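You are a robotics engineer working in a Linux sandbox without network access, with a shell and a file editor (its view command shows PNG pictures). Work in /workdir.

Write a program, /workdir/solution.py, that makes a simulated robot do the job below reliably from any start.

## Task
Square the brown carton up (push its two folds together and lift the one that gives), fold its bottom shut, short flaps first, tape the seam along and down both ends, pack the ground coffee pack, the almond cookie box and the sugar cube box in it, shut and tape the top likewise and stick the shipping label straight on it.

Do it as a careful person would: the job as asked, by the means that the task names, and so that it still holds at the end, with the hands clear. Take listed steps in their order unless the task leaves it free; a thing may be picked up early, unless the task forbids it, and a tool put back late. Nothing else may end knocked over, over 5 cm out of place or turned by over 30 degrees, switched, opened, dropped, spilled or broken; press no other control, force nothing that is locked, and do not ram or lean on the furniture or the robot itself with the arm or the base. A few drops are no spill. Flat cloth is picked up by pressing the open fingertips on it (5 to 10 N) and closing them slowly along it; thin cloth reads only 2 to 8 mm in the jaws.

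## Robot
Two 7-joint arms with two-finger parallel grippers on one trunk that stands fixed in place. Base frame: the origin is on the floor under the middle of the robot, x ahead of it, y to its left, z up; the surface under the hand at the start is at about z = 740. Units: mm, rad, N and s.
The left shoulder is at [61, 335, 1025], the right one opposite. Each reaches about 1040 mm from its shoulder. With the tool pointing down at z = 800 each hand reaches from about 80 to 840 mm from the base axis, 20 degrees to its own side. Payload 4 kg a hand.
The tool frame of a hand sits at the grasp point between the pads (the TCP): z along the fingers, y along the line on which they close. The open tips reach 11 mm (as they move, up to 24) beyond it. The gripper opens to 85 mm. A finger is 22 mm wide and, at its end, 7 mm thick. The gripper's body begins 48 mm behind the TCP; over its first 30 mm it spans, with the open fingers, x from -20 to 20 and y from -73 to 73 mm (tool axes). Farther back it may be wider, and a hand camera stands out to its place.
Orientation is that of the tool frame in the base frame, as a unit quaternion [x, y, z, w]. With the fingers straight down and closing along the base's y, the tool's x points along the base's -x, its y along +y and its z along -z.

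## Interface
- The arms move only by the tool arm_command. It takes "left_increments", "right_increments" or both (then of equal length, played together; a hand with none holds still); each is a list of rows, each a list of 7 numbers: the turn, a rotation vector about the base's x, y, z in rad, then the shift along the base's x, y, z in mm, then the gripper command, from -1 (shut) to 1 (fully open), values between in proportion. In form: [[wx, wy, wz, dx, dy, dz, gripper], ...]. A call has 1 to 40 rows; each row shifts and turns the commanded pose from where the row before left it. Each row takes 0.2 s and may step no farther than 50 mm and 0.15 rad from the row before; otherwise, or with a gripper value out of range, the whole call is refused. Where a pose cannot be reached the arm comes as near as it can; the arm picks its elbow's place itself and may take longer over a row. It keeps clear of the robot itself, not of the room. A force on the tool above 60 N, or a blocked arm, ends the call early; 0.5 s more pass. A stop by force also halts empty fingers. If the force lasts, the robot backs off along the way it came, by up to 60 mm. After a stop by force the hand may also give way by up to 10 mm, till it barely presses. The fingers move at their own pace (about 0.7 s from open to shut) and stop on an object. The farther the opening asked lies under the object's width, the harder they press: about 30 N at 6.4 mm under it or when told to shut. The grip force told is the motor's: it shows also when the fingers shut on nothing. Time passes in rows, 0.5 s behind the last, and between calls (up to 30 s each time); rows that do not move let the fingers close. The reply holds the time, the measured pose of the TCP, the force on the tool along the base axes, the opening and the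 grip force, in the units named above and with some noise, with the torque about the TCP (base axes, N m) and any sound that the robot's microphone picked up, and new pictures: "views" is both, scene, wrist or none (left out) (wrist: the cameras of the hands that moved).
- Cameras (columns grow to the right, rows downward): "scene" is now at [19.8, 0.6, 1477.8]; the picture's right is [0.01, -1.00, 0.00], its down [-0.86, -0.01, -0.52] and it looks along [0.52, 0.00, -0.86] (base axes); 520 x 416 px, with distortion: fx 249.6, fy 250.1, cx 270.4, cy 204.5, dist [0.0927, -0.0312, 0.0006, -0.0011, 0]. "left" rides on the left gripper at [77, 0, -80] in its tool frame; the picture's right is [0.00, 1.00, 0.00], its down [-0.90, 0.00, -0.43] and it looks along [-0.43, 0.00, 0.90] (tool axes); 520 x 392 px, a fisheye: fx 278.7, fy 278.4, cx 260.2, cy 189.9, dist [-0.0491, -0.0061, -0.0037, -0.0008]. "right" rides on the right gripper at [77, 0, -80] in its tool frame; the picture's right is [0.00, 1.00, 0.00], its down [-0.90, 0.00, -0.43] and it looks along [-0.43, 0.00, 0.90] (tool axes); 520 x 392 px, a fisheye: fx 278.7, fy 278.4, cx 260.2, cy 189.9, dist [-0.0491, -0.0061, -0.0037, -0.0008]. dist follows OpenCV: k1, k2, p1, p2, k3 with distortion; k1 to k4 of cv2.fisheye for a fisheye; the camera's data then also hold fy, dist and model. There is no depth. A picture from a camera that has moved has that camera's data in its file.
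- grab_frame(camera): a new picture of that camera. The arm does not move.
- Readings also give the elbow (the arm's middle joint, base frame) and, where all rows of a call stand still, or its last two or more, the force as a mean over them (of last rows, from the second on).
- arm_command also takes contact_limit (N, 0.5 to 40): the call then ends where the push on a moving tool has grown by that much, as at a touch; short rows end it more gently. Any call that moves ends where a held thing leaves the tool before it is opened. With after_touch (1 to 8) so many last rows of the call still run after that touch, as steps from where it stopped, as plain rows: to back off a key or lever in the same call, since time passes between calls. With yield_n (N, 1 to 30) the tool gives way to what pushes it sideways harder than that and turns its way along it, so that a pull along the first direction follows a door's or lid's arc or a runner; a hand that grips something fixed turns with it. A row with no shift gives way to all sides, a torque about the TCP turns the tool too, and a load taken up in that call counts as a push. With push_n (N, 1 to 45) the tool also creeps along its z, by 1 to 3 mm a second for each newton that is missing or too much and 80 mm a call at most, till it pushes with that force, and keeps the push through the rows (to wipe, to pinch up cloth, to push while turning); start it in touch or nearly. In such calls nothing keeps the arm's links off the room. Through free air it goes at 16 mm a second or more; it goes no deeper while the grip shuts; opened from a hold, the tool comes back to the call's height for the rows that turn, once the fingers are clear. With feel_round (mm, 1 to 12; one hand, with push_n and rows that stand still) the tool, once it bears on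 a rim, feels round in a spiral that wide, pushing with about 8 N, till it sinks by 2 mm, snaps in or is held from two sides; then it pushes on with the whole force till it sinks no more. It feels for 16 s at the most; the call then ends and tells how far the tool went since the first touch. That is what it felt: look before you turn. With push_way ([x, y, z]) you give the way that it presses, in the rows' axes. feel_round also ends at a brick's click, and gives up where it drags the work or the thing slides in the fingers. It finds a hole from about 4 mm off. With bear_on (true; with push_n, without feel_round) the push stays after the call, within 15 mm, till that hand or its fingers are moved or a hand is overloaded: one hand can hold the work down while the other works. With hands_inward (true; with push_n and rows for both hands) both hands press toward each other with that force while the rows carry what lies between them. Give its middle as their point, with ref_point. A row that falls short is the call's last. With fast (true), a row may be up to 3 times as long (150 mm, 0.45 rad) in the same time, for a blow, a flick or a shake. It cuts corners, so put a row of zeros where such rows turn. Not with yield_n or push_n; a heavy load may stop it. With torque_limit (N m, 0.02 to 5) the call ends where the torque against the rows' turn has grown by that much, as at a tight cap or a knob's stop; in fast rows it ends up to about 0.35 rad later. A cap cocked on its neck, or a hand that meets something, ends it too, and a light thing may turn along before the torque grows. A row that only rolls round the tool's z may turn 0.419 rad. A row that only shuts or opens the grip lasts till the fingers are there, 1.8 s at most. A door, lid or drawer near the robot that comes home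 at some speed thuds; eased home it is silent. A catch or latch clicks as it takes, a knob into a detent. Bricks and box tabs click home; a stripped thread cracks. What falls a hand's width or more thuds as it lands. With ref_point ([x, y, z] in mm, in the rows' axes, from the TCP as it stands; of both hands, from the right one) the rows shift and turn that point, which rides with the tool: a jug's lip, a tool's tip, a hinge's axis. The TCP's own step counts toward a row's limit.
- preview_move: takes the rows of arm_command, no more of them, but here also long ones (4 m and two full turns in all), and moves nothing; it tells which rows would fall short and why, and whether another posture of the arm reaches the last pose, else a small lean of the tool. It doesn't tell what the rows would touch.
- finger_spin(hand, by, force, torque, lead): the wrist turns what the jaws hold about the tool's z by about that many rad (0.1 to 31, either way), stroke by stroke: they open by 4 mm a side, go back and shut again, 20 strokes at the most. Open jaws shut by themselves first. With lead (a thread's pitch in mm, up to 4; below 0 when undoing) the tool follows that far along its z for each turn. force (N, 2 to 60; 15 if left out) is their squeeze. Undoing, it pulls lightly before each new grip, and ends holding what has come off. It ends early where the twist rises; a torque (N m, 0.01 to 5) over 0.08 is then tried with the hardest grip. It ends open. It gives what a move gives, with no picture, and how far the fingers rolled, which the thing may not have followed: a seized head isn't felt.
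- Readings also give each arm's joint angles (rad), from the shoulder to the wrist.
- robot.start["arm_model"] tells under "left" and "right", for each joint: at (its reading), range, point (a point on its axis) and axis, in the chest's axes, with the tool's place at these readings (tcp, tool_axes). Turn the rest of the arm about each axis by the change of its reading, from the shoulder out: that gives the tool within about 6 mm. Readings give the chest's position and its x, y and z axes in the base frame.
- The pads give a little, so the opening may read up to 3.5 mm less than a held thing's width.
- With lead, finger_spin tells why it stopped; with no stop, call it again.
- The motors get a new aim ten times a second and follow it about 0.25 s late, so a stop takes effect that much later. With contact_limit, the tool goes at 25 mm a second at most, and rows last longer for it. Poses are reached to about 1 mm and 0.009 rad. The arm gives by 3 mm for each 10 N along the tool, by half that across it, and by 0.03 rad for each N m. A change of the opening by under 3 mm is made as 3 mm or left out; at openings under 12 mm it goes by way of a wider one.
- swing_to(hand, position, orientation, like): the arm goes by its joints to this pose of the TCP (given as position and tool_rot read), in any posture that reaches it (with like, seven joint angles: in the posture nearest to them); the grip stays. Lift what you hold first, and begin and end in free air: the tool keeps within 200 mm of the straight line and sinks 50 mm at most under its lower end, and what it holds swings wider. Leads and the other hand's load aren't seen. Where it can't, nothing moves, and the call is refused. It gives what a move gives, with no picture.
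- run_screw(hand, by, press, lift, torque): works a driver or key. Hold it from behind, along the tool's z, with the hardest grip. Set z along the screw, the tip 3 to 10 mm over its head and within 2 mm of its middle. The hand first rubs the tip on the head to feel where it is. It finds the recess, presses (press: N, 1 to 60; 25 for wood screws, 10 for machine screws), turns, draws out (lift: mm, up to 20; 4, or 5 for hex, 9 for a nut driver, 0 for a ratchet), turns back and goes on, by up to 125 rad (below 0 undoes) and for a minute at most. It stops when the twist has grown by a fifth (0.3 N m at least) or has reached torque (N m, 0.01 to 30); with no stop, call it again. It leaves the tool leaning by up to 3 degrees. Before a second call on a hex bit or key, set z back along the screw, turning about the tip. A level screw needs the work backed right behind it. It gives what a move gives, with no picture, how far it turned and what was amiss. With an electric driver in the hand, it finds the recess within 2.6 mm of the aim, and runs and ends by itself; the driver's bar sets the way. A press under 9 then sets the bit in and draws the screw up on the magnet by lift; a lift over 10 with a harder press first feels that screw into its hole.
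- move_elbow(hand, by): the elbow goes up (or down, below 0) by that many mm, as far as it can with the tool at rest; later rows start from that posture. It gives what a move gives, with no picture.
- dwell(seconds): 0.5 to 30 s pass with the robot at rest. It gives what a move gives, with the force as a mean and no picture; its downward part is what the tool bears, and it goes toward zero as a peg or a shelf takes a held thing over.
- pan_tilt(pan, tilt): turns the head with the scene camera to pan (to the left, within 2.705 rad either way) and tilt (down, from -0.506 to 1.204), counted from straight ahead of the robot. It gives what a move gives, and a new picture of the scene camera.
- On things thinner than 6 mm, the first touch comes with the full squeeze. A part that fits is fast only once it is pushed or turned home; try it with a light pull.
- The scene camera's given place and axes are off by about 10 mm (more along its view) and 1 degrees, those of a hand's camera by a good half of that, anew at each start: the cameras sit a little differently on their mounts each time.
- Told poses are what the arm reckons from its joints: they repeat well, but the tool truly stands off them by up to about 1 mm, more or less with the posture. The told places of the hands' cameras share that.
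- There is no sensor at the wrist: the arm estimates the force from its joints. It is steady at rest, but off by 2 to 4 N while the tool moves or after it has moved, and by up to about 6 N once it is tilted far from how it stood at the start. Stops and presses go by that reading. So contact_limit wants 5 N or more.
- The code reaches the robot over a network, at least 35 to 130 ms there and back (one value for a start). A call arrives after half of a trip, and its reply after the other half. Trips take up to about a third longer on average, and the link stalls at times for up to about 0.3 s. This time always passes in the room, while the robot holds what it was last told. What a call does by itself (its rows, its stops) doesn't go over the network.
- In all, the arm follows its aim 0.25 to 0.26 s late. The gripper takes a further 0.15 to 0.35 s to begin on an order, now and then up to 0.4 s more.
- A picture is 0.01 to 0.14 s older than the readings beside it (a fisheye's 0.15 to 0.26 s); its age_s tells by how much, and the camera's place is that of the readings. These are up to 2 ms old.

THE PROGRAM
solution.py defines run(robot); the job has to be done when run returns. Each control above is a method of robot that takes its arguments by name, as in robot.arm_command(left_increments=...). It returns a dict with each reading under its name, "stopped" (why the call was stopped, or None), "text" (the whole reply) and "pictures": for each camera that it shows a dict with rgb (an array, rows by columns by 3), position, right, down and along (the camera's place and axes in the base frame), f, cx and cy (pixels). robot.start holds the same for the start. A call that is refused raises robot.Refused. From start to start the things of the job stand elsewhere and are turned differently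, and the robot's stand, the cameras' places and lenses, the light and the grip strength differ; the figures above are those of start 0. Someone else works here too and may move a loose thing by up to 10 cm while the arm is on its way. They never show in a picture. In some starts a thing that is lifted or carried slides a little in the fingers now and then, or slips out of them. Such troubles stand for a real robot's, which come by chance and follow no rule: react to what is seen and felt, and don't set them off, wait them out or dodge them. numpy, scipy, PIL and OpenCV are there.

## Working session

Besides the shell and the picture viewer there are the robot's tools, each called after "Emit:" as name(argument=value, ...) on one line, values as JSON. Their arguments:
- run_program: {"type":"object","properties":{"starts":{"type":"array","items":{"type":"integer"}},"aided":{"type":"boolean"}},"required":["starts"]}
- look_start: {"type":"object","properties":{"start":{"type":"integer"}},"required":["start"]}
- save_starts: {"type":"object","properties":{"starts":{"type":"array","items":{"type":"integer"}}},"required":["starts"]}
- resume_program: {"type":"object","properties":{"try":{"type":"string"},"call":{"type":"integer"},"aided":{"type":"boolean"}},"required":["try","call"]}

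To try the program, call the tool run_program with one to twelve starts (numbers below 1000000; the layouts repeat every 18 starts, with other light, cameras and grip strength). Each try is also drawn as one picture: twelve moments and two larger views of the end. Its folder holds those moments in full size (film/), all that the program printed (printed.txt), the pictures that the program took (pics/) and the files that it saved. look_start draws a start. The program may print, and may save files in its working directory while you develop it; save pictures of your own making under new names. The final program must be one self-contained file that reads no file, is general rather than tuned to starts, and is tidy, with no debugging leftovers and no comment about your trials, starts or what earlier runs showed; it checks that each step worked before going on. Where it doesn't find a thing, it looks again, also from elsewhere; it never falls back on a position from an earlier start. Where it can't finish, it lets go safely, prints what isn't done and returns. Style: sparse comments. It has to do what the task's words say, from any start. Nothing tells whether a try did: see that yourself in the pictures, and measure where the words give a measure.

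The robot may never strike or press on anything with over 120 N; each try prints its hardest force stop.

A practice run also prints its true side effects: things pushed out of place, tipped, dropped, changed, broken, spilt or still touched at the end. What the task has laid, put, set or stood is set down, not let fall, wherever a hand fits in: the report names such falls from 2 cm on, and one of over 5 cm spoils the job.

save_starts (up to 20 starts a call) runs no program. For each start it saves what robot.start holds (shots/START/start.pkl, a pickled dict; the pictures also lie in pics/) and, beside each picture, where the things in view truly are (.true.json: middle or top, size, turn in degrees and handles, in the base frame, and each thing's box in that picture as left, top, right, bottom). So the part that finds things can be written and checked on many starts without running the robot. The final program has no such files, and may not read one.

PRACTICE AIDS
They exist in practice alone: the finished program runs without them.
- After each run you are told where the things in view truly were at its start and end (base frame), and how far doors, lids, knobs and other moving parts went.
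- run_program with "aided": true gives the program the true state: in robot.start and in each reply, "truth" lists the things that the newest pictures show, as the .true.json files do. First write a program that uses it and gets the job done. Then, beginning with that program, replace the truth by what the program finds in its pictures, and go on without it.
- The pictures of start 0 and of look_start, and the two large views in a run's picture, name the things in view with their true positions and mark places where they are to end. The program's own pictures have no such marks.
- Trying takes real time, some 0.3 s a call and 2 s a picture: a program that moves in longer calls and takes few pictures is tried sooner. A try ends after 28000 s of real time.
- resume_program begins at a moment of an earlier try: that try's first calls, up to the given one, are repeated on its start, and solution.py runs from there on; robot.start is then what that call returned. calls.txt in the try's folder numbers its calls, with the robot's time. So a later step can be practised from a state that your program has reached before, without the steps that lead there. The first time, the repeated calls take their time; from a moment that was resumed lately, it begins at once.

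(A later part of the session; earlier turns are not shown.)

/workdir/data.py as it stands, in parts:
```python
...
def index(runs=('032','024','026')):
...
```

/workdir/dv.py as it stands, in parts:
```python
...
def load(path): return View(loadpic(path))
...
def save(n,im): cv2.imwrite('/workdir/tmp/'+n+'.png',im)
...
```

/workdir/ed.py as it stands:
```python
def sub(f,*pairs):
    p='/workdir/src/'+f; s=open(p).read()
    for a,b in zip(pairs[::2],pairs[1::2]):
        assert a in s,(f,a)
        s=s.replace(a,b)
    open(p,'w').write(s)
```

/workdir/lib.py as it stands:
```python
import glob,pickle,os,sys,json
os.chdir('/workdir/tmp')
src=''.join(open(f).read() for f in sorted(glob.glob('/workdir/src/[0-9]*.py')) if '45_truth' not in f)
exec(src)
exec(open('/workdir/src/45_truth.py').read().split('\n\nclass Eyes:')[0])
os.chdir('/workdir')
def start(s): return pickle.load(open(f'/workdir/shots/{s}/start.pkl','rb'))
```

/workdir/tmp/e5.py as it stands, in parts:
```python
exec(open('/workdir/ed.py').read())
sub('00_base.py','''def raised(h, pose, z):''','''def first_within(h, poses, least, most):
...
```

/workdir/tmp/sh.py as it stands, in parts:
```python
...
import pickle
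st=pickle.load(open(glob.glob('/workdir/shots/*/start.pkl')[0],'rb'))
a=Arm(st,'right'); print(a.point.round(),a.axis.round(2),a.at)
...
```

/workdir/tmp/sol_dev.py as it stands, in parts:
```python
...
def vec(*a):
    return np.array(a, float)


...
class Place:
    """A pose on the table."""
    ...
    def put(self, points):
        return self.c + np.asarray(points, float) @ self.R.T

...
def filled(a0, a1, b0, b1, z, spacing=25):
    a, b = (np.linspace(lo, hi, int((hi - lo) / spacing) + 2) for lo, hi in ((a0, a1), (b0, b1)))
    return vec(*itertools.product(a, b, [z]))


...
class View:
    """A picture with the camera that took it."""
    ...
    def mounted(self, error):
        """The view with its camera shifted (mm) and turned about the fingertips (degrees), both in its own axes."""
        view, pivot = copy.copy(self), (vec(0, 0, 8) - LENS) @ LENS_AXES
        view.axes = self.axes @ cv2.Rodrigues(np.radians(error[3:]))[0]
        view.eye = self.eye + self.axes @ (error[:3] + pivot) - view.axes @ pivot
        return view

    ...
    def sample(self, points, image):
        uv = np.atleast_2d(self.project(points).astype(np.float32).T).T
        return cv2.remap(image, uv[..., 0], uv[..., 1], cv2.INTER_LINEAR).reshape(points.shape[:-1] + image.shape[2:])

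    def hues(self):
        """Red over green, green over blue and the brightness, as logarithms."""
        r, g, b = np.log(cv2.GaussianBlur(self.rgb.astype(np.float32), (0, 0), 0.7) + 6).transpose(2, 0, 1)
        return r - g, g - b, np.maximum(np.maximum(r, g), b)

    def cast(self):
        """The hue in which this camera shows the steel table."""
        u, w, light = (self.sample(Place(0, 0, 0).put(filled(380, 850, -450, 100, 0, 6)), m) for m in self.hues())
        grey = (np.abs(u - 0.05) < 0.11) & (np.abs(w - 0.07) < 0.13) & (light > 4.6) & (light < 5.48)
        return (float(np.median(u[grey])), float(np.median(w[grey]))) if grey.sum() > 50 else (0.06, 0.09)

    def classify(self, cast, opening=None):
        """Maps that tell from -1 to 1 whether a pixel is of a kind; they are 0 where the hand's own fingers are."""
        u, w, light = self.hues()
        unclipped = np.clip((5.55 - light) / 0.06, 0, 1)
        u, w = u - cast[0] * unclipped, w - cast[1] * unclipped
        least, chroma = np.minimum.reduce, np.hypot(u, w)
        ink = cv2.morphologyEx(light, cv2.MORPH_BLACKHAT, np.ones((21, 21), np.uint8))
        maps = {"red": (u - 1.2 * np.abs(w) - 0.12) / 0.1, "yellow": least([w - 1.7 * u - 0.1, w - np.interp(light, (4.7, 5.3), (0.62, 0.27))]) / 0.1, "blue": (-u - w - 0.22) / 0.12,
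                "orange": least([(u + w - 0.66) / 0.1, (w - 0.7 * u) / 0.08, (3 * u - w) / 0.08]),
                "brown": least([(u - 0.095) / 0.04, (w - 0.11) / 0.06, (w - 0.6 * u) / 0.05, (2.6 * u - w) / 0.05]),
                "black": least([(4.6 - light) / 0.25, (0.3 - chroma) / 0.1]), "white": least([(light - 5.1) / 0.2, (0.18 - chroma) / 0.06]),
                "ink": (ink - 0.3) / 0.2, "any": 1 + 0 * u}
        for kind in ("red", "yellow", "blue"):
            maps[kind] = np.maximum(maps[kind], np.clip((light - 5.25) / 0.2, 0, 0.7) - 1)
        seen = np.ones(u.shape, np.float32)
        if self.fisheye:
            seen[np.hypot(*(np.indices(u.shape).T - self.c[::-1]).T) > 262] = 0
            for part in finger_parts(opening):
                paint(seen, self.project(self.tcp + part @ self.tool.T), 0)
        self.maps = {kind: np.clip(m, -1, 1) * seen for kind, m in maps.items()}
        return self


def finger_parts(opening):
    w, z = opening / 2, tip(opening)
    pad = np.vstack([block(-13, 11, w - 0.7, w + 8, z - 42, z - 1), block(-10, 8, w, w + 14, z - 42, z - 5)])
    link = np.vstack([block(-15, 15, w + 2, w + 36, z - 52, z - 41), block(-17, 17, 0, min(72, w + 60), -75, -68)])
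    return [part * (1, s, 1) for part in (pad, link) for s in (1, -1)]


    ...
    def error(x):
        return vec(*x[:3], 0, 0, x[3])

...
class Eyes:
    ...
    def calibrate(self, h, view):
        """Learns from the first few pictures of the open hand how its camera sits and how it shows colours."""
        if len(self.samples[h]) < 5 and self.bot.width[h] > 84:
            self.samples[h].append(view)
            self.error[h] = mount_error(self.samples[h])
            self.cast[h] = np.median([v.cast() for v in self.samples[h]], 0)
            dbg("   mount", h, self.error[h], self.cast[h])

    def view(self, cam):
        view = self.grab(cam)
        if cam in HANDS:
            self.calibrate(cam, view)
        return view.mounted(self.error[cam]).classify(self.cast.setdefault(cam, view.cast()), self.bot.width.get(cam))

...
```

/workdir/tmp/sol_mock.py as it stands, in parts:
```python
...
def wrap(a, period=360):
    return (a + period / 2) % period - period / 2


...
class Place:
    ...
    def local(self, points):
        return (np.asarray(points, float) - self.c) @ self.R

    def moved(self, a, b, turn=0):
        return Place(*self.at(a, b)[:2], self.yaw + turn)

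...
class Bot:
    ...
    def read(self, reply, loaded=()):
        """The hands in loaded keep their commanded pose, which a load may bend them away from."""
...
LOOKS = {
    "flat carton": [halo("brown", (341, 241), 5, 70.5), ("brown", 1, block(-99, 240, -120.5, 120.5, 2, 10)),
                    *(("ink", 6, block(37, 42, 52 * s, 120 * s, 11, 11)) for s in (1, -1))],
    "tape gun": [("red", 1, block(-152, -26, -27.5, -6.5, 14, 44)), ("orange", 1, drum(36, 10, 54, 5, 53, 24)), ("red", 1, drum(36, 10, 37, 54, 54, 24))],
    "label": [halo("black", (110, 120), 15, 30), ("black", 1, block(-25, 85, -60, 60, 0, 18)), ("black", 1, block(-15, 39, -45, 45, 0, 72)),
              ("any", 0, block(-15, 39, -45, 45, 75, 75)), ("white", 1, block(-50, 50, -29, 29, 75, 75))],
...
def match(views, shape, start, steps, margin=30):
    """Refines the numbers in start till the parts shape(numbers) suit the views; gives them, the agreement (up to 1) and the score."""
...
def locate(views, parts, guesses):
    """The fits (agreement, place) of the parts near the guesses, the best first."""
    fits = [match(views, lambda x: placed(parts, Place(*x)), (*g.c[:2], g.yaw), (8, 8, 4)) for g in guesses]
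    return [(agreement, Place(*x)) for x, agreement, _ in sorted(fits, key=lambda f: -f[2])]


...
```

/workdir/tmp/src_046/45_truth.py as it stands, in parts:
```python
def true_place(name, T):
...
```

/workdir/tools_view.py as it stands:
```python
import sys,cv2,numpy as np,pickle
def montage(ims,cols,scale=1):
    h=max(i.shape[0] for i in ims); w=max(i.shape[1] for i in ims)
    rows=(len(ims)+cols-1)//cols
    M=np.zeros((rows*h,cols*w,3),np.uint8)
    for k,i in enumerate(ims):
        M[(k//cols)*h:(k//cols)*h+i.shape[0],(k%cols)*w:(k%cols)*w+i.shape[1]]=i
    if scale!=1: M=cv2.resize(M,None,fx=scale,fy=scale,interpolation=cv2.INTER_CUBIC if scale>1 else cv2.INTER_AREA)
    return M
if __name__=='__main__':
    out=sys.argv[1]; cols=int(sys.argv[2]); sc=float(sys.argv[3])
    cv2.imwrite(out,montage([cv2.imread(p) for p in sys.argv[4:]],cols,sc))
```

```bash
cd /workdir; grep -v "^        q" runs/048_start256/log.txt | grep -E "mount|carton|found|==|FAILED|scene" | head -50; cat pic.py | head -40
```

```text
== 0 finding the things  call 0 t=0 
   mount left [ 2.64  0.78 -5.17  0.    0.    0.57] [0.1  0.15]
   mount right [ -4.23   5.35 -10.83   0.     0.     0.06] [0.06 0.09]
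   mount left [ 2.64  0.78 -5.17  0.    0.    0.57] [0.1  0.13]
   found ground coffee pack 270 70 -12.1 q 0.81 ERR -2.2 0.1 -0.1
   mount left [ 2.63  0.82 -5.19  0.    0.    0.58] [0.1  0.14]
   found almond cookie box 276 235 123.1 q 0.78 ERR -0.5 -2.7 0.1
   mount left [ 2.59  0.82 -5.09  0.    0.    0.55] [0.1  0.14]
   found sugar cube box 447 120 8.3 q 0.71 ERR -1.2 1.0 0.3
   found label 547 132 11.8 q 0.84 ERR 2.1 -0.7 -0.2
   mount right [ -4.24   5.35 -10.81   0.     0.     0.05] [0.06 0.09]
   found tape gun 462 -445 2.8 q 0.95 ERR 0.9 -2.3 -0.2
   mount right [ -4.23   5.34 -10.81   0.     0.     0.04] [0.06 0.09]
   found flat carton 401 -118 -79.7 q 0.81 ERR 0.8 -0.6 0.3
   scene [-0.17  1.42  4.82 -0.13  0.02  0.06] 0.5
   found leaflet 693 -167 -5.1 q 0.00 
== 1 squaring the carton  call 20 t=36 
   found flat carton 403 -118 -79.9 q 0.90 ERR 1.7 1.3 0.1
   found flat carton 406 -80 -83.6 q 0.89 ERR -35.9 11.3 -3.6
   found flat carton 406 -81 -84.3 q 0.82 ERR -34.9 11.2 -4.3
   mount right [ -4.2    5.37 -10.73   0.     0.     0.04] [0.06 0.09]
   carton q 0.69 moved -2.0 5.3 -1.4 [2.] ERR -1.8 -3.0 -0.9
== 2 standing it bottom up  call 48 t=114 box 404 -81 4.3
   carton q 0.94 moved 42.7 -27.6 0.2 [-18.  10.  29.  38.  -4.] ERR 38.1 -27.9 -0.1
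== 3 folding the bottom  call 69 t=170 box 539 -223 17.9
   carton q 0.95 moved 23.0 -3.0 -5.5 [-14.  18.  30.  59.  -0.] ERR 53.6 -46.5 -7.6
   carton q 0.95 moved 41.9 -67.4 33.5 [ -17. -107.  -42.   46.   -6.] ERR 99.6 -114.2 34.9
FAILED a pose is out of reach | run:2097 <lambda>:2085 shut:1726 go:512 play:507
"""pic.py RUN TAGREGEX[:crop] ... -> tmp/m.png from pictures by their tags"""
import sys,json,glob,re,cv2,numpy as np
ims=[]
for a in sys.argv[1:]:
    if re.match(r'\d\d\d_start',a):
        run=a; pics=sorted((p for p in glob.glob(f'/workdir/runs/{run}/pics/*.png') if not p.split('/')[-1].startswith('000')),key=lambda p:int(p.split('/')[-1].split('_')[0]))
        seen=[json.loads(l) for l in open(f'/workdir/runs/{run}/seen.jsonl')]
        pairs=[];i=0
        for d in seen:
            while i<len(pics) and not pics[i].endswith('_'+d['cam']+'.png'): i+=1
            if i<len(pics): pairs.append((d,pics[i])); i+=1
        continue
    tag,*rest=a.split(':'); n=-1; crop=None
    for r in rest:
        if ',' in r: crop=[int(x) for x in r.split(',')]
        else: n=int(r)
    d,p=[(d,p) for d,p in pairs if re.search(tag,d['tag']+' '+d['cam'])][n]
    im=cv2.imread(p)
    if crop: im=im[crop[1]:crop[3],crop[0]:crop[2]]
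    s=330/im.shape[0]; im=cv2.resize(im,None,fx=s,fy=s,interpolation=cv2.INTER_CUBIC if s>1 else cv2.INTER_AREA)[:330].copy()
    cv2.putText(im,'%s #%d'%(run[9:],d['call']),(2,14),0,0.5,(255,255,255),1); ims.append(im)
rows=[np.hstack(ims[i:i+3]) for i in range(0,len(ims),3)]
W=max(r.shape[1] for r in rows)
cv2.imwrite('/workdir/tmp/m.png',np.vstack([np.pad(r,((0,0),(0,W-r.shape[1]),(0,0))) for r in rows]))
```

```bash
cd /workdir; cat dv.py; cat data.py | head -60; cat runs/048_start256/seen.jsonl | python3 -c "
import sys,json
for l in sys.stdin:
    d=json.loads(l); print(d['call'],d['tag'],d['cam'])"
```

```text
import json,glob,os,sys
exec(open('/workdir/dev/base.py').read()); exec(open('/workdir/dev/cam.py').read())
from tools_view import montage
def loadpic(path):
    path=path.replace('.png','')
    d=json.load(open(path+'.json')); d['rgb']=cv2.imread(path+'.png')[...,::-1].copy(); return d
def load(path): return View(loadpic(path))
def plane(v,o,ex,ey,rx,ry,res=0.25,grid=10):
    a=np.arange(rx[0],rx[1],res); b=np.arange(ry[1],ry[0],-res)
    P=np.asarray(o,float)+a[None,:,None]*np.asarray(ex,float)+b[:,None,None]*np.asarray(ey,float)
    im=v.sample(P)[...,::-1].copy()
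    if grid:
        ov=im.copy()
        for g in range(int(np.ceil(rx[0]/grid))*grid,int(rx[1]),grid):
            c=int(round((g-rx[0])/res)); cv2.line(ov,(c,0),(c,im.shape[0]),(255,255,0) if g%(5*grid) else (0,255,0),1)
            if g%(2*grid)==0: cv2.putText(im,str(g),(c+2,12),0,0.4,(0,255,255),1); cv2.putText(ov,str(g),(c+2,12),0,0.4,(0,255,255),1)
        for g in range(int(np.ceil(ry[0]/grid))*grid,int(ry[1]),grid):
            c=int(round((ry[1]-g)/res)); cv2.line(ov,(0,c),(im.shape[1],c),(255,255,0) if g%(5*grid) else (0,255,0),1)
            if g%(2*grid)==0: cv2.putText(im,str(g),(2,c-2),0,0.4,(0,255,255),1); cv2.putText(ov,str(g),(2,c-2),0,0.4,(0,255,255),1)
        im=cv2.addWeighted(im,0.7,ov,0.3,0)
    return im
def save(n,im): cv2.imwrite('/workdir/tmp/'+n+'.png',im)
exec(open('/workdir/dev/kin.py').read())
import pickle
def start(s): return pickle.load(open(f'/workdir/shots/{s}/start.pkl','rb'))
def things(s):
    T={}
    for c in ('scene','left','right'):
        for t in json.load(open(f'/workdir/shots/{s}/pics/000_{c}.true.json'))['things']: T[t['name']]=t
    return T
def follow(arm,q,poses,verbose=True):
    p,R,_,_=arm.forward(q); allok=True
    for name,p1,R1 in poses:
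        a=turn_between(R,R1); n=int(max(np.linalg.norm(p1-p)/30,np.linalg.norm(a)/0.1))+1; ok=True; m=9
        for k in range(1,n+1):
            q,o=arm.inverse(p+(p1-p)*k/n,Rot.from_rotvec(a*k/n).as_matrix()@R,q); ok&=o
        p,R=p1,R1; pts=arm.forward(q)[2]; allok&=ok
        if verbose: print(name.ljust(10),'ok ' if ok else 'BAD',np.round(q,2),'elbow',np.round(pts[3]),'wrist',np.round(pts[5]))
    return q,allok
exec(open('/workdir/lib.py').read())
import re
def loadpic(path):
    path=path.replace('.png','')
    d=json.load(open(path+'.json')); d['rgb']=cv2.imread(path+'.png')[...,::-1].copy(); return d
def index(runs=('032','024','026')):
    out=[]
    for r in sorted(sum((glob.glob('/workdir/runs/%s_start*'%x) for x in runs),[])):
        pics=sorted(glob.glob(r+'/pics/*.png'),key=lambda p:int(os.path.basename(p).split('_')[0]))[3:]
        lines=[json.loads(l) for l in open(r+'/seen.jsonl')]
        if len(pics)!=len(lines):
            keep=[]; it=iter(pics)
            for d in lines:
                if d['tag'].startswith('search'): next(it)
                keep.append(next(it))
            pics=keep
        for p,d in zip(pics,lines):
            assert d['cam'] in p,(p,d['cam'])
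            d.update(pic=p,run=os.path.basename(r),s=int(r.split('start')[1])); out.append(d)
    return out
def sheet(ims,cols=3,out='/workdir/tmp/m.png'):
    h=max(i.shape[0] for i in ims); w=max(i.shape[1] for i in ims)
    ims=[np.pad(i,((0,h-i.shape[0]),(0,w-i.shape[1]),(0,0))) for i in ims]; ims+=[ims[0]*0]*(-len(ims)%cols)
    cv2.imwrite(out,np.vstack([np.hstack(ims[i:i+cols]) for i in range(0,len(ims),cols)]))
def tagged(d,scale=1):
    im=cv2.imread(d['pic']); im=cv2.resize(im,None,fx=scale,fy=scale,interpolation=cv2.INTER_AREA); cv2.putText(im,'%d %s %s'%(d['s'],d['tag'][:22],d['cam'][0]),(3,14),0,0.5,(0,255,0),1); return im
2 survey<survey left
3 survey<survey right
4 survey<survey scene
9 find ground coffee pack<peer<survey left
11 find almond cookie box<peer<survey left
13 find sugar cube box<peer<survey left
15 find label<peer<survey left
18 find tape gun<peer<survey right
20 find flat carton<peer<survey right
22 find flat carton<refind<slide left
23 find flat carton<refind<slide right
28 find flat carton<refind<slide left
29 find flat carton<refind<slide right
31 find flat carton<refind<take_folds left
32 find flat carton<refind<take_folds right
48 carton<shows<square right
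69 carton<shows<see_open right
75 carton<shows<see_open right
80 carton<shows<fold_short right
```

```bash
cd /workdir; python3 mk.py nopeek out=tmp/sol_dev.py >/dev/null; cat > tmp/b256.py <<'E'
import sys,os,json,glob
os.chdir('/workdir/tmp'); sys.path.insert(0,'/workdir/tmp')
from sol_dev import *
def loadpic(path):
    path=path.replace('.png','')
    d=json.load(open(path+'.json')); d['rgb']=cv2.imread(path+'.png')[...,::-1].copy(); return d
ims=[]
for n in ('063_right','089_right','097_right'):
    v=View(loadpic('/workdir/runs/048_start256/pics/'+n)); print(v.cast())
    v.classify((0.06,0.09),85)
    m=((v.maps['brown']+1)*127).astype(np.uint8)
    ims.append(np.vstack([v.rgb[...,::-1],cv2.cvtColor(m,cv2.COLOR_GRAY2BGR)]))
cv2.imwrite('/workdir/tmp/m.png',np.hstack(ims))
E
python3 tmp/b256.py
```

```text
(0.06, 0.09)
(0.06, 0.09)
(0.06, 0.09)
```

View /workdir/tmp/m.png

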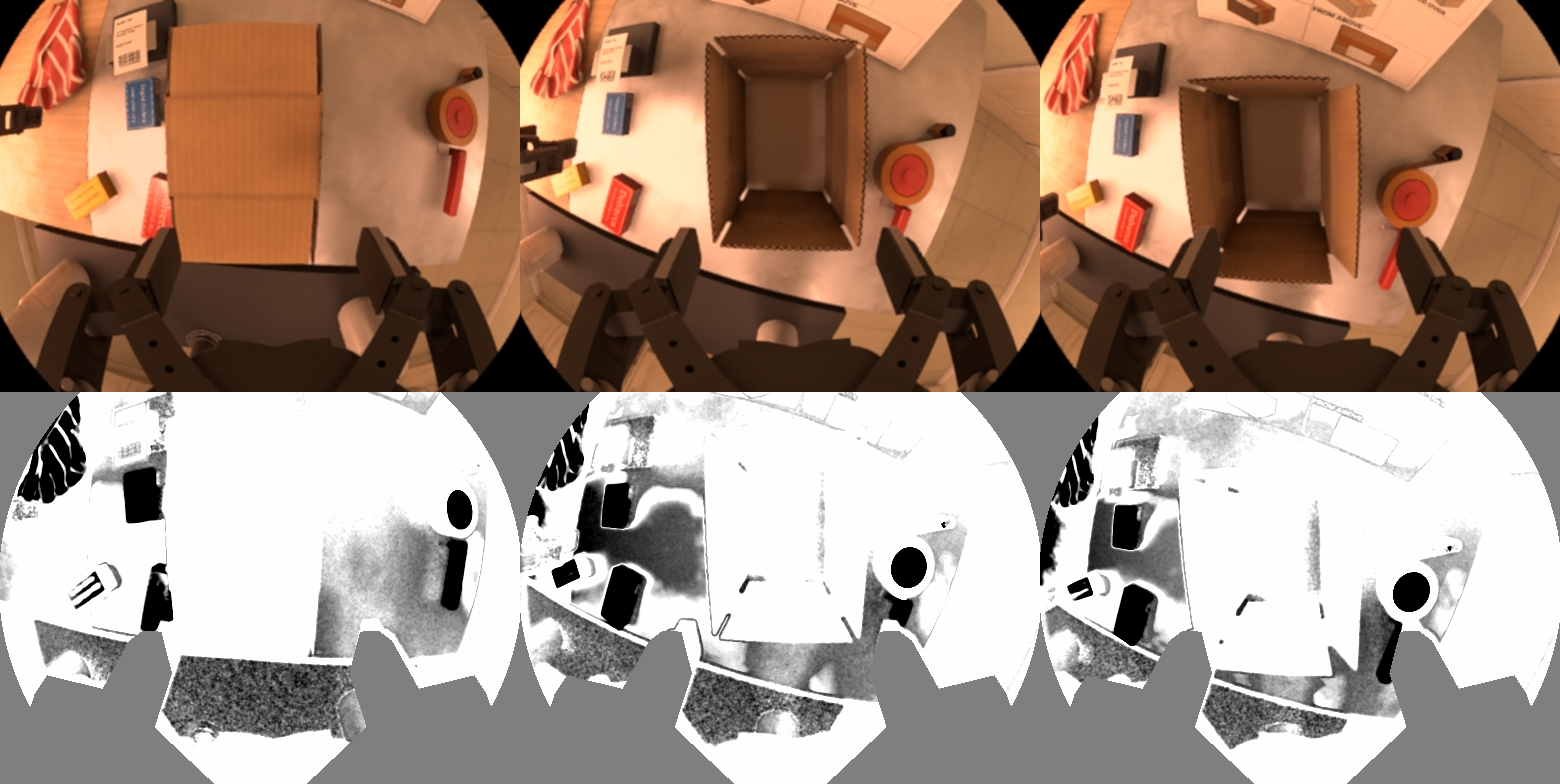

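```bash
cd /workdir; cat > tmp/casts.py <<'E'
import sys,os,json,glob
os.chdir('/workdir/tmp'); sys.path.insert(0,'/workdir/tmp')
from sol_dev import *
def loadpic(path):
    path=path.replace('.png','')
    d=json.load(open(path+'.json')); d['rgb']=cv2.imread(path+'.png')[...,::-1].copy(); return d
def cast2(self):
    u, w, light = (self.sample(Place(0, 0, 0).put(filled(380, 850, -450, 100, 0, 6)), m) for m in self.hues())
    ok=(light > 4.4) & (light < 5.48)
    if ok.sum()<50: return (np.nan,np.nan,0)
    hue=np.column_stack([u[ok],w[ok]])
    s=hue.sum(1)
    grey=s<np.percentile(s,35)
    for _ in range(3):
        c=np.median(hue[grey],0)
        grey=(np.abs(hue-c)<(0.11,0.13)).all(1)
    return (*c,grey.sum())
seen={}
for r in sorted(glob.glob('/workdir/runs/04[3-8]_start*')):
    s=int(r.split('start')[1])
    seen[s]=r
rows=[]
for s,r in sorted(seen.items()):
    pics=sorted(glob.glob(r+'/pics/*.png'),key=lambda p:int(os.path.basename(p).split('_')[0]))
    line='%3d'%s
    for cam in ('left','right','scene'):
        vs=[View(loadpic(p)) for p in [p for p in pics if cam in p][:(5 if cam!='scene' else 2)]]
        if cam=='scene': vs=vs[1:]
        if not vs: continue
        a=np.median([v.cast() for v in vs],0); B=np.array([cast2(v) for v in vs]); b=np.nanmedian(B,0)
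        line+=' | %5.2f %5.2f > %5.2f %5.2f sd %.2f n%4d%s'%(*a,*b[:2],np.nanmax(np.abs(B[:,:2]-b[:2])),B[:,2].min(),'*' if np.abs(a-b[:2]).max()>0.03 else ' ')
        rows.append((*b[:2],))
    if '*' in line or len(sys.argv)>1: print(line)
print(len(seen),np.percentile(rows,(0,2,16,50,84,98,100),axis=0).T)
E
python3 tmp/casts.py
```

```text
228 | -0.05  0.01 > -0.08 -0.03 sd 0.04 n1581* |  0.06  0.05 >  0.06  0.05 sd 0.05 n1560  |  0.08  0.12 >  0.08  0.12 sd 0.00 n3945 
256 |  0.10  0.14 >  0.10  0.15 sd 0.28 n 242  |  0.06  0.09 >  0.38  0.32 sd 0.02 n 706* |  0.08  0.15 >  0.08  0.15 sd 0.00 n5018 
58 [[-0.08 -0.01  0.02  0.05  0.08  0.12  0.38]
 [-0.03  0.01  0.04  0.08  0.12  0.15  0.32]]
```

```bash
cd /workdir; cat > tmp/c256.py <<'E'
exec(open('/workdir/tmp/casts.py').read().split('seen={}')[0])
r='/workdir/runs/048_start256'
pics=sorted(glob.glob(r+'/pics/*.png'),key=lambda p:int(os.path.basename(p).split('_')[0]))
ims=[]
for p in pics:
    v=View(loadpic(p)); print(os.path.basename(p),np.round(cast2(v),2),np.round(v.cast(),2))
    ims.append(cv2.resize(v.rgb[...,::-1],(260,196),interpolation=cv2.INTER_AREA))
ims+=[ims[0]*0]*(-len(ims)%6)
cv2.imwrite('/workdir/tmp/m.png',np.vstack([np.hstack(ims[i:i+6]) for i in range(0,len(ims),6)]))
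E
python3 tmp/c256.py
```

```text
000_scene.png [   0.08    0.15 5015.  ] [0.08 0.15]
000_left.png [   0.11    0.17 3670.  ] [0.11 0.17]
000_right.png [   0.38    0.34 3578.  ] [0.06 0.09]
003_left.png [   0.09    0.13 1748.  ] [0.09 0.13]
004_right.png [   0.38    0.31 2045.  ] [0.06 0.09]
005_scene.png [   0.08    0.15 5018.  ] [0.08 0.15]
012_left.png [  0.31   0.43 979.  ] [0.1  0.13]
014_left.png [  0.09   0.15 242.  ] [0.09 0.15]
017_left.png [   0.1     0.14 1711.  ] [0.1  0.14]
019_left.png [   0.09    0.11 2379.  ] [0.09 0.11]
023_right.png [   0.37    0.31 1544.  ] [0.06 0.09]
025_right.png [   0.37    0.32 1256.  ] [0.06 0.09]
028_left.png [  0.11   0.15 772.  ] [0.11 0.15]
029_right.png [  0.38   0.32 706.  ] [0.06 0.09]
035_left.png [  0.11   0.15 769.  ] [0.11 0.15]
036_right.png [  0.38   0.32 966.  ] [0.06 0.09]
039_left.png [   0.12    0.19 1045.  ] [0.12 0.18]
040_right.png [   0.38    0.35 2034.  ] [0.06 0.09]
063_right.png [   0.37    0.34 2773.  ] [0.06 0.09]
089_right.png [   0.38    0.34 2219.  ] [0.06 0.09]
097_right.png [   0.38    0.34 2833.  ] [0.06 0.09]
103_right.png [   0.38    0.34 2954.  ] [0.06 0.09]
```

View /workdir/tmp/m.png

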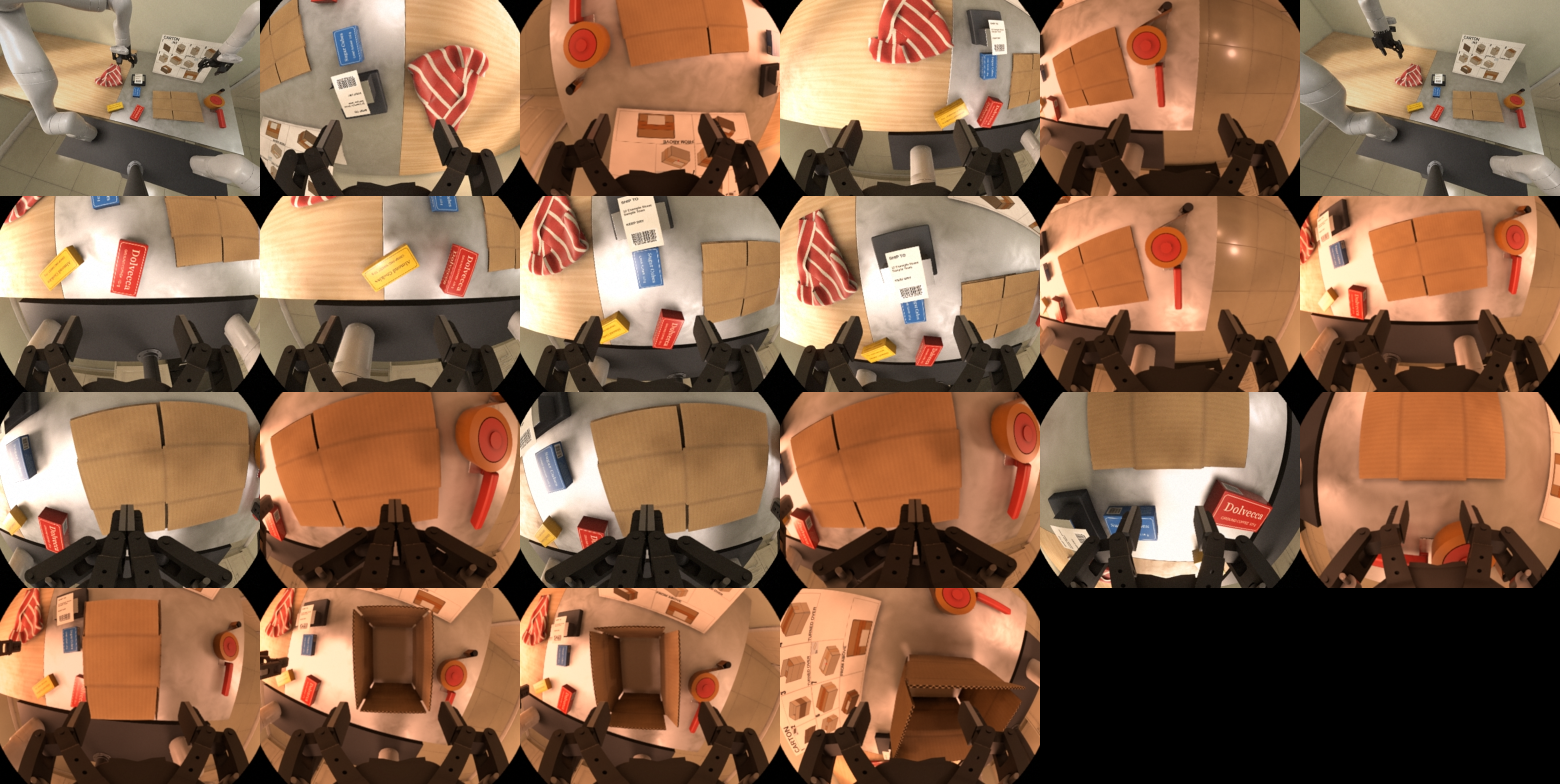

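```bash
cd /workdir; ls shots | sort -n | tr '\n' ' '
```

```text
0 1 2 3 4 5 6 7 8 9 10 11 12 13 14 15 16 17 18 19 20 21 22 23 24 25 26 27 28 29 30 31 32 33 34 35 36 37 38 39 40 41 42 43 44 45 46 47 48 49 50 51 52 53 58 76 94 112 130 148 166 184 202 
```

Emit:
save_starts(starts=[5000,5001,5002,5003,5004,5005,5006,5007,5008,5009,5010,5011,5012,5013,5014,5015,5016,5017,5018,5019])

```text
shots/5000: start.pkl, pics/000_scene.true.json, pics/000_right.true.json, pics/000_left.true.json
shots/5001: start.pkl, pics/000_scene.true.json, pics/000_right.true.json, pics/000_left.true.json
shots/5002: start.pkl, pics/000_scene.true.json, pics/000_right.true.json, pics/000_left.true.json
shots/5003: start.pkl, pics/000_scene.true.json, pics/000_right.true.json, pics/000_left.true.json
shots/5004: start.pkl, pics/000_scene.true.json, pics/000_right.true.json, pics/000_left.true.json
shots/5005: start.pkl, pics/000_scene.true.json, pics/000_right.true.json, pics/000_left.true.json
shots/5006: start.pkl, pics/000_scene.true.json, pics/000_right.true.json, pics/000_left.true.json
shots/5007: start.pkl, pics/000_scene.true.json, pics/000_right.true.json, pics/000_left.true.json
shots/5008: start.pkl, pics/000_scene.true.json, pics/000_right.true.json, pics/000_left.true.json
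shots/5009: start.pkl, pics/000_scene.true.json, pics/000_right.true.json, pics/000_left.true.json
shots/5010: start.pkl, pics/000_scene.true.json, pics/000_right.true.json, pics/000_left.true.json
shots/5011: start.pkl, pics/000_scene.true.json, pics/000_right.true.json, pics/000_left.true.json
shots/5012: start.pkl, pics/000_scene.true.json, pics/000_right.true.json, pics/000_left.true.json
shots/5013: start.pkl, pics/000_scene.true.json, pics/000_right.true.json, pics/000_left.true.json
shots/5014: start.pkl, pics/000_scene.true.json, pics/000_right.true.json, pics/000_left.true.json
shots/5015: start.pkl, pics/000_scene.true.json, pics/000_right.true.json, pics/000_left.true.json
shots/5016: start.pkl, pics/000_scene.true.json, pics/000_right.true.json, pics/000_left.true.json
shots/5017: start.pkl, pics/000_scene.true.json, pics/000_right.true.json, pics/000_left.true.json
shots/5018: start.pkl, pics/000_scene.true.json, pics/000_right.true.json, pics/000_left.true.json
shots/5019: start.pkl, pics/000_scene.true.json, pics/000_right.true.json, pics/000_left.true.json
```

```bash
cd /workdir; cat > tmp/casts2.py <<'E'
exec(open('/workdir/tmp/casts.py').read().split('seen={}')[0])
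dirs={}
for r in sorted(glob.glob('/workdir/runs/0*_start*')): dirs[int(r.split('start')[1])]=r
for r in glob.glob('/workdir/shots/*'): dirs[int(r.split('/')[-1])]=r
rows=[]
for s,r in sorted(dirs.items()):
    for cam in ('left','right','scene'):
        try: v=View(loadpic(r+'/pics/000_'+cam))
        except Exception: continue
        c=cast2(v); g=cv2.cvtColor(v.rgb,cv2.COLOR_RGB2GRAY).astype(np.float32)
        mid=g[40:250,100:420]
        noise=np.median(np.abs(cv2.Laplacian(mid,cv2.CV_32F)))
        sharp=np.percentile(np.abs(cv2.Laplacian(cv2.GaussianBlur(mid,(0,0),0.7),cv2.CV_32F)),99.7)/np.percentile(np.abs(cv2.Laplacian(cv2.GaussianBlur(mid,(0,0),3),cv2.CV_32F)),99.7)
        rows.append((s,'lrs'.index(cam[0]),*c,np.median(mid),noise,sharp))
R=np.array(rows); print(len(dirs))
np.save('/workdir/tmp/camrows.npy',R)
for k,n in ((2,'u'),(3,'w'),(5,'bright'),(6,'noise'),(7,'sharp')):
    for sel,t in ((R[:,1]<2,'hand'),(R[:,1]==2,'scene')):
        S=R[sel&~np.isnan(R[:,k])]; o=np.argsort(S[:,k])
        print(n,t,'med %.2f'%np.median(S[:,k]),'low',['%d%s %.2f'%(S[i,0],'lrs'[int(S[i,1])],S[i,k]) for i in o[:4]],'high',['%d%s %.2f'%(S[i,0],'lrs'[int(S[i,1])],S[i,k]) for i in o[-5:]])
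E
python3 tmp/casts2.py
```

```text
143
u hand med 0.06 low ['228l -0.08', '5008l -0.04', '68r -0.04', '251l -0.03'] high ['231r 0.15', '33l 0.15', '35r 0.15', '46l 0.16', '256r 0.38']
u scene med 0.06 low ['30s -0.03', '4s -0.01', '247s -0.00', '233s 0.00'] high ['18s 0.13', '12s 0.13', '36s 0.13', '257s 0.13', '5018s 0.14']
w hand med 0.10 low ['65r 0.00', '228l 0.02', '44r 0.02', '5r 0.03'] high ['249l 0.17', '200r 0.18', '46l 0.18', '239l 0.19', '256r 0.34']
w scene med 0.11 low ['4s 0.03', '44s 0.04', '65s 0.04', '39s 0.06'] high ['130s 0.16', '53s 0.17', '36s 0.18', '5018s 0.18', '64s 0.19']
bright hand med 138.00 low ['166r 97.00', '259l 100.00', '130r 102.00', '205r 102.00'] high ['239l 186.00', '265l 192.00', '247l 198.00', '5015l 213.00', '63l 214.00']
bright scene med 146.00 low ['228s 104.00', '18s 106.00', '248s 111.00', '54s 112.00'] high ['64s 185.00', '5s 190.00', '51s 191.00', '265s 192.00', '43s 199.00']
noise hand med 3.00 low ['0l 2.00', '5019l 2.00', '5018r 2.00', '5018l 2.00'] high ['40l 6.00', '94l 6.00', '254l 6.00', '229l 6.00', '248l 6.00']
noise scene med 5.00 low ['4s 3.00', '13s 3.00', '26s 3.00', '21s 3.00'] high ['58s 7.00', '235s 7.00', '201s 7.00', '228s 7.00', '232s 7.00']
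sharp hand med 7.82 low ['13l 4.61', '5006l 4.84', '26r 4.90', '17l 4.90'] high ['24l 13.62', '33l 14.22', '5013r 14.43', '239l 14.88', '23l 16.00']
sharp scene med 10.81 low ['59s 8.16', '55s 8.21', '13s 8.23', '64s 8.41'] high ['5007s 14.23', '19s 14.46', '44s 14.65', '259s 14.81', '220s 15.03']
```

```bash
cd /workdir; cp -r src tmp/src_048; cp tmp/sol_dev.py tmp/sol_old.py; python3 - <<'E'
exec(open('/workdir/ed.py').read())
sub('40_cam.py','''    def hues(self):
        """Red over green, green over blue and the brightness, as logarithms."""
        r, g, b = np.log(cv2.GaussianBlur(self.rgb.astype(np.float32), (0, 0), 0.7) + 6).transpose(2, 0, 1)
        return r - g, g - b, np.maximum(np.maximum(r, g), b)

    def cast(self):
        """The hue in which this camera shows the steel table."""
        u, w, light = (self.sample(Place(0, 0, 0).put(filled(380, 850, -450, 100, 0, 6)), m) for m in self.hues())
        grey = (np.abs(u - 0.05) < 0.11) & (np.abs(w - 0.07) < 0.13) & (light > 4.6) & (light < 5.48)
        return (float(np.median(u[grey])), float(np.median(w[grey]))) if grey.sum() > 50 else (0.06, 0.09)
''','''    def hues(self, cast=(0, 0)):
        """Red over green, green over blue and the brightness, as logarithms; a channel that is saturated counts as the brightest."""
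        log = np.log(cv2.GaussianBlur(self.rgb.astype(np.float32), (0, 0), 0.7) + 6)
        balanced = log + np.float32([-cast[0], 0, cast[1]])
        light = balanced.max(2, keepdims=True)
        r, g, b = (balanced + (light - balanced) * np.clip((log - 5.49) / 0.06, 0, 1)).transpose(2, 0, 1)
        return r - g, g - b, np.minimum(light[..., 0] + 0.06, log.max(2))
''',
'''        u, w, light = self.hues()
        unclipped = np.clip((5.55 - light) / 0.06, 0, 1)
        u, w = u - cast[0] * unclipped, w - cast[1] * unclipped
''','''        u, w, light = self.hues(cast)
''',
'''def finger_parts(opening):''','''def colour_cast(views):
    """The hue in which a camera shows the steel table, which is the coldest large surface in the work area."""
    table = Place(0, 0, 0).put(filled(380, 850, -450, 100, 0, 6))
    samples = np.vstack([view.sample(table, np.dstack(view.hues())) for view in views])
    hues = samples[(samples[:, 2] > 4.4) & (samples[:, 2] < 5.48), :2]
    if len(hues) < 50:
        return vec(0.06, 0.09)
    grey = hues.sum(1) <= np.percentile(hues.sum(1), 35)
    for _ in range(3):
        grey = (np.abs(hues - np.median(hues[grey], 0)) < (0.11, 0.13)).all(1)
    return np.median(hues[grey], 0)


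def finger_parts(opening):''')
sub('44_eyes.py','''            self.cast[h] = np.median([v.cast() for v in self.samples[h]], 0)
''','''            self.cast[h] = colour_cast(self.samples[h])
''','''        return view.mounted(self.error[cam]).classify(self.cast.setdefault(cam, view.cast()), self.bot.width.get(cam))''',
'''        if cam not in self.cast:
            self.cast[cam] = colour_cast([view])
        return view.mounted(self.error[cam]).classify(self.cast[cam], self.bot.width.get(cam))''')
E
python3 mk.py nopeek out=tmp/sol_dev.py >/dev/null; cat > tmp/b256.py <<'E'
import sys,os,json,glob
os.chdir('/workdir/tmp'); sys.path.insert(0,'/workdir/tmp')
from sol_dev import *
def loadpic(path):
    path=path.replace('.png','')
    d=json.load(open(path+'.json')); d['rgb']=cv2.imread(path+'.png')[...,::-1].copy(); return d
ims=[]
L=lambda n:View(loadpic('/workdir/runs/048_start256/pics/'+n))
c=colour_cast([L(n) for n in ('000_right','004_right','023_right')]); print(c, colour_cast([L(n) for n in ('000_left','003_left','012_left','014_left')]))
for n in ('025_right','063_right','089_right','097_right'):
    v=L(n)
    v.classify(c,85)
    m=np.dstack([((v.maps[k]+1)*127).astype(np.uint8) for k in ('blue','brown','red')])
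    m2=np.dstack([((v.maps[k]+1)*127).astype(np.uint8) for k in ('white','yellow','orange')])
    ims.append(np.vstack([m,m2]))
cv2.imwrite('/workdir/tmp/m.png',cv2.resize(np.hstack(ims),None,fx=.7,fy=.7,interpolation=cv2.INTER_AREA))
E
python3 tmp/b256.py
```

```text
[0.38 0.32] [0.11 0.16]
```

View /workdir/tmp/m.png

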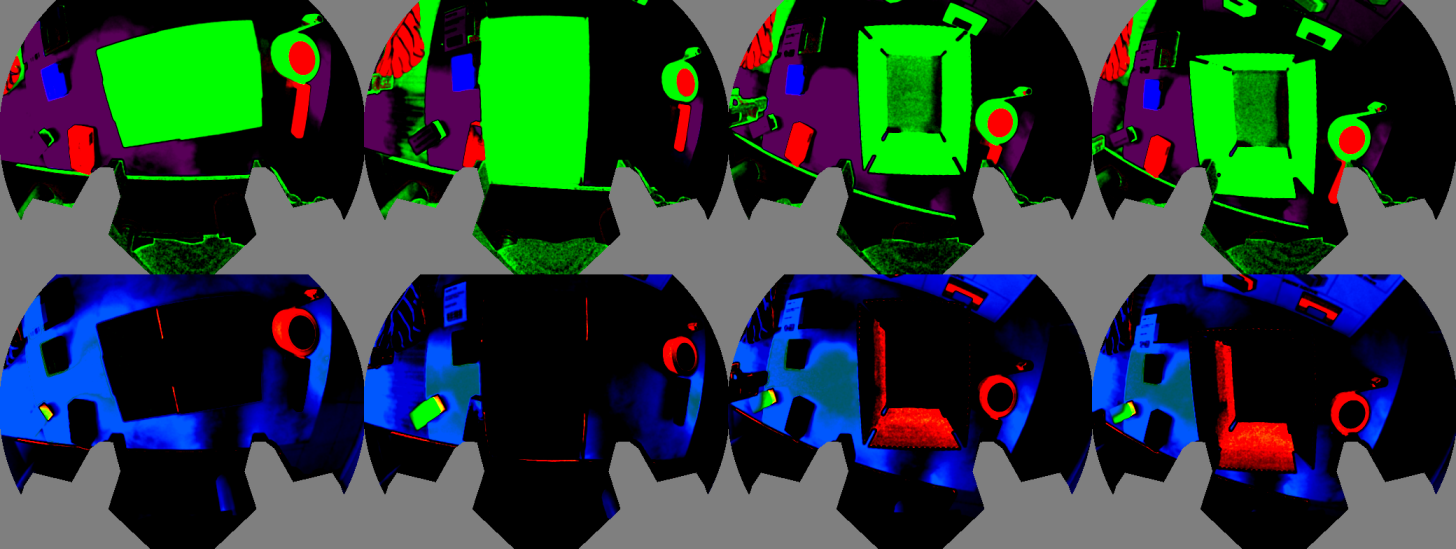

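```bash
cd /workdir; cat src/45_truth.py | head -30; cat > tmp/regr.py <<'E'
import sys,os,json,glob,re,time
os.chdir('/workdir/tmp'); sys.path.insert(0,'/workdir/tmp')
import numpy as np, cv2
import sol_old as O, sol_dev as N
def loadpic(path,gain=None):
    path=path.replace('.png','')
    d=json.load(open(path+'.json')); d['rgb']=cv2.imread(path+'.png')[...,::-1].copy()
    if gain is not None: d['rgb']=np.clip(d['rgb']*gain,0,255).astype(np.uint8)
    return d
def pairs(run):
    pics=sorted((p for p in glob.glob(f'{run}/pics/*.png') if not p.split('/')[-1].startswith('000')),key=lambda p:int(p.split('/')[-1].split('_')[0]))
    out=[];i=0
    for d in (json.loads(l) for l in open(f'{run}/seen.jsonl')):
        while i<len(pics) and not pics[i].endswith('_'+d['cam']+'.png'): i+=1
        if i<len(pics): out.append((d,pics[i])); i+=1
    return out
G={'old':None,'new':None,'warm':np.exp([.19,-.1,-.32]),'cold':np.exp([-.25,0,.2])}
res={}
for run in sorted(glob.glob('/workdir/runs/048_start*'))[int(sys.argv[1])::2]:
    P=pairs(run); log=open(run+'/log.txt').read()
    err={h:np.array(re.findall(r'mount %s \[(.*?)\]'%h,log)[-1].split(),float) for h in ('left','right')}
    for mode,g in G.items():
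        if '256' in run and mode!='new': continue
        M=O if mode=='old' else N
        cast={}
        for h in ('left','right'):
            vs=[M.View(loadpic(p,g)) for p in [run+'/pics/000_'+h]+[p for d,p in P if d['cam']==h and d['opening']>84][:4]]
            cast[h]=np.median([v.cast() for v in vs],0) if mode=='old' else N.colour_cast(vs)
        for d,p in P:
            m=re.match(r'find (.*?)<',d['tag'])
            if not m or d['cam']=='scene': continue
            name=m.group(1); T=N.true_place(name,d['truth'])
            if not T or (name=='flat carton' and 'survey' not in d['tag']): continue
            v=M.View(loadpic(p,g)).mounted(err[d['cam']]).classify(cast[d['cam']],d['opening'])
            q,pl=M.locate([v],M.LOOKS[name],[M.Place(*T.moved(4,-4,2).c[:2],T.yaw+2)])[0]
            res.setdefault((name,mode),[]).append((q,*np.abs(T.local(pl.c)[:2]),abs(N.wrap(pl.yaw-T.yaw,180))))
for k,v in sorted(res.items()):
    v=np.array(v); print(k,len(v),'q min %.2f med %.2f'%(v[:,0].min(),np.median(v[:,0])),'err med',np.median(v[:,1:],0).round(1),'max',v[:,1:].max(0).round(1))
E
(python3 tmp/regr.py 0 > tmp/r0.txt 2>&1 &  python3 tmp/regr.py 1 > tmp/r1.txt 2>&1; wait); cat tmp/r0.txt tmp/r1.txt | sort
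```

```text
def true_place(name, T):
    if name == "flat carton":
        t = T.get("brown carton")
        return t and Place(*t["centre"][:2], t["yaw"])
    t = T.get({"tape gun": "red tape gun", "label": "shipping label", "leaflet": "carton leaflet"}.get(name, name))
    if not t:
        return None
    if name == "leaflet":
        return Place(*t["centre"][:2], t["yaw"] + 90).moved(-96, 0)
    return Place(*t["centre"][:2], t["yaw"] + 90 * (name == "label"))


def true_box(T, lying=False):
    f = T.get("brown carton")
    if not f:
        return None
    yaw = wrap(f["yaw"] + 90 * lying, 180)
    walls = [t for n, t in T.items() if n.endswith("wall")]
    if lying and walls:
        yaw = wrap(math.degrees(math.atan2(*walls[0]["axis"][1::-1])), 180)
    return Place(*f["centre"][:2], yaw).moved(0, -72)


class Eyes:
    """Stand-in that takes the pictures but reads the truth."""

    def __init__(self, bot):
        self.bot = bot
('almond cookie box', 'cold') 10 q min 0.53 med 0.75 err med [0.5 0.9 0.3] max [3.4 2.8 0.8]
('almond cookie box', 'cold') 13 q min 0.49 med 0.74 err med [2.  0.6 0.4] max [4.1 2.4 2. ]
('almond cookie box', 'new') 11 q min 0.64 med 0.79 err med [0.8 1.  0.3] max [3.3 3.  0.8]
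('almond cookie box', 'new') 13 q min 0.54 med 0.74 err med [2.  0.5 0.4] max [3.8 2.8 1.8]
('almond cookie box', 'old') 10 q min 0.66 med 0.80 err med [0.9 0.8 0.3] max [3.2 2.9 0.8]
('almond cookie box', 'old') 13 q min 0.54 med 0.77 err med [2.  0.4 0.5] max [4.  2.8 1. ]
('almond cookie box', 'warm') 10 q min 0.57 med 0.78 err med [0.8 1.  0.3] max [3.4 2.8 1. ]
('almond cookie box', 'warm') 13 q min 0.55 med 0.75 err med [2.  0.7 0.4] max [3.1 2.8 2.2]
('flat carton', 'cold') 2 q min 0.93 med 0.94 err med [1.3 1.2 0.5] max [2.5 2.2 0.7]
('flat carton', 'cold') 3 q min 0.94 med 0.94 err med [0.6 2.8 0.3] max [1.8 5.1 0.5]
('flat carton', 'new') 2 q min 0.93 med 0.94 err med [1.3 1.2 0.5] max [2.4 2.2 0.7]
('flat carton', 'new') 3 q min 0.94 med 0.94 err med [0.5 2.9 0.3] max [1.9 5.7 0.4]
('flat carton', 'old') 2 q min 0.93 med 0.94 err med [1.3 1.2 0.5] max [2.5 2.3 0.6]
('flat carton', 'old') 3 q min 0.93 med 0.94 err med [0.5 2.9 0.3] max [1.8 5.7 0.4]
('flat carton', 'warm') 2 q min 0.93 med 0.94 err med [1.4 1.1 0.5] max [2.5 2.2 0.7]
('flat carton', 'warm') 3 q min 0.94 med 0.94 err med [0.7 3.  0.4] max [1.8 5.2 0.5]
('ground coffee pack', 'cold') 10 q min 0.74 med 0.86 err med [1.  0.4 0.6] max [2.5 3.8 1.1]
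('ground coffee pack', 'cold') 13 q min 0.72 med 0.80 err med [1.1 0.6 0.3] max [3.6 3.9 0.7]
('ground coffee pack', 'new') 11 q min 0.77 med 0.89 err med [1.1 0.3 0.5] max [2.5 5.  1.1]
('ground coffee pack', 'new') 13 q min 0.74 med 0.80 err med [1.  0.7 0.3] max [3.6 3.8 0.7]
('ground coffee pack', 'old') 10 q min 0.77 med 0.89 err med [1.  0.5 0.6] max [2.1 5.  1. ]
('ground coffee pack', 'old') 13 q min 0.75 med 0.81 err med [1.5 0.6 0.2] max [3.6 3.7 0.5]
('ground coffee pack', 'warm') 10 q min 0.76 med 0.88 err med [1.  0.4 0.5] max [2. 5. 1.]
('ground coffee pack', 'warm') 13 q min 0.67 med 0.78 err med [1.4 0.6 0.2] max [3.7 4.1 0.7]
('label', 'cold') 15 q min 0.71 med 0.80 err med [0.6 1.4 0.5] max [ 2.6 14.7  2.4]
('label', 'cold') 16 q min 0.75 med 0.83 err med [1.6 0.5 0.7] max [ 3.8 11.5  5.2]
('label', 'new') 16 q min 0.62 med 0.79 err med [0.7 1.2 0.9] max [ 2.9 13.4  2.4]
('label', 'new') 16 q min 0.72 med 0.83 err med [1.6 0.5 0.6] max [ 3.8 11.3  4.1]
('label', 'old') 15 q min 0.62 med 0.80 err med [0.7 1.4 0.8] max [ 2.9 13.5  2.4]
('label', 'old') 16 q min 0.72 med 0.83 err med [1.6 0.6 0.7] max [ 3.8 11.3  3.9]
('label', 'warm') 15 q min 0.55 med 0.73 err med [0.6 1.4 0.7] max [ 2.8 14.   4.9]
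('label', 'warm') 16 q min 0.70 med 0.80 err med [1.8 0.6 0.5] max [ 3.4 11.5  5.1]
('sugar cube box', 'cold') 16 q min 0.49 med 0.75 err med [1.1 1.  0.3] max [1.8 3.  1.1]
('sugar cube box', 'cold') 19 q min 0.56 med 0.72 err med [0.9 0.4 0.4] max [2.8 3.4 1.5]
('sugar cube box', 'new') 17 q min 0.56 med 0.76 err med [1.1 1.  0.3] max [1.9 3.  1. ]
('sugar cube box', 'new') 19 q min 0.60 med 0.76 err med [0.9 0.6 0.5] max [2.8 3.2 1.7]
('sugar cube box', 'old') 16 q min 0.55 med 0.75 err med [1.1 1.1 0.3] max [1.9 2.9 0.7]
('sugar cube box', 'old') 19 q min 0.58 med 0.74 err med [0.9 0.5 0.4] max [2.8 3.3 2.6]
('sugar cube box', 'warm') 16 q min 0.58 med 0.78 err med [1.1 1.1 0.3] max [1.8 2.8 1.2]
('sugar cube box', 'warm') 19 q min 0.61 med 0.77 err med [0.9 0.5 0.2] max [2.8 3.4 1.4]
('tape gun', 'cold') 25 q min 0.81 med 0.87 err med [0.9 0.4 0.2] max [2.2 3.9 0.7]
('tape gun', 'cold') 27 q min 0.78 med 0.86 err med [1.5 0.4 0.2] max [4.6 2.6 1.3]
('tape gun', 'new') 26 q min 0.81 med 0.86 err med [0.9 0.4 0.2] max [2.1 3.9 0.8]
('tape gun', 'new') 27 q min 0.77 med 0.86 err med [1.5 0.4 0.2] max [4.6 2.8 1.2]
('tape gun', 'old') 25 q min 0.80 med 0.87 err med [0.9 0.4 0.2] max [2.1 3.9 0.7]
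('tape gun', 'old') 27 q min 0.77 med 0.87 err med [1.5 0.4 0.3] max [4.6 2.8 1.2]
('tape gun', 'warm') 25 q min 0.79 med 0.86 err med [1.  0.4 0.2] max [2.2 4.  0.8]
('tape gun', 'warm') 27 q min 0.75 med 0.85 err med [1.7 0.5 0.3] max [4.4 2.6 1.2]
```

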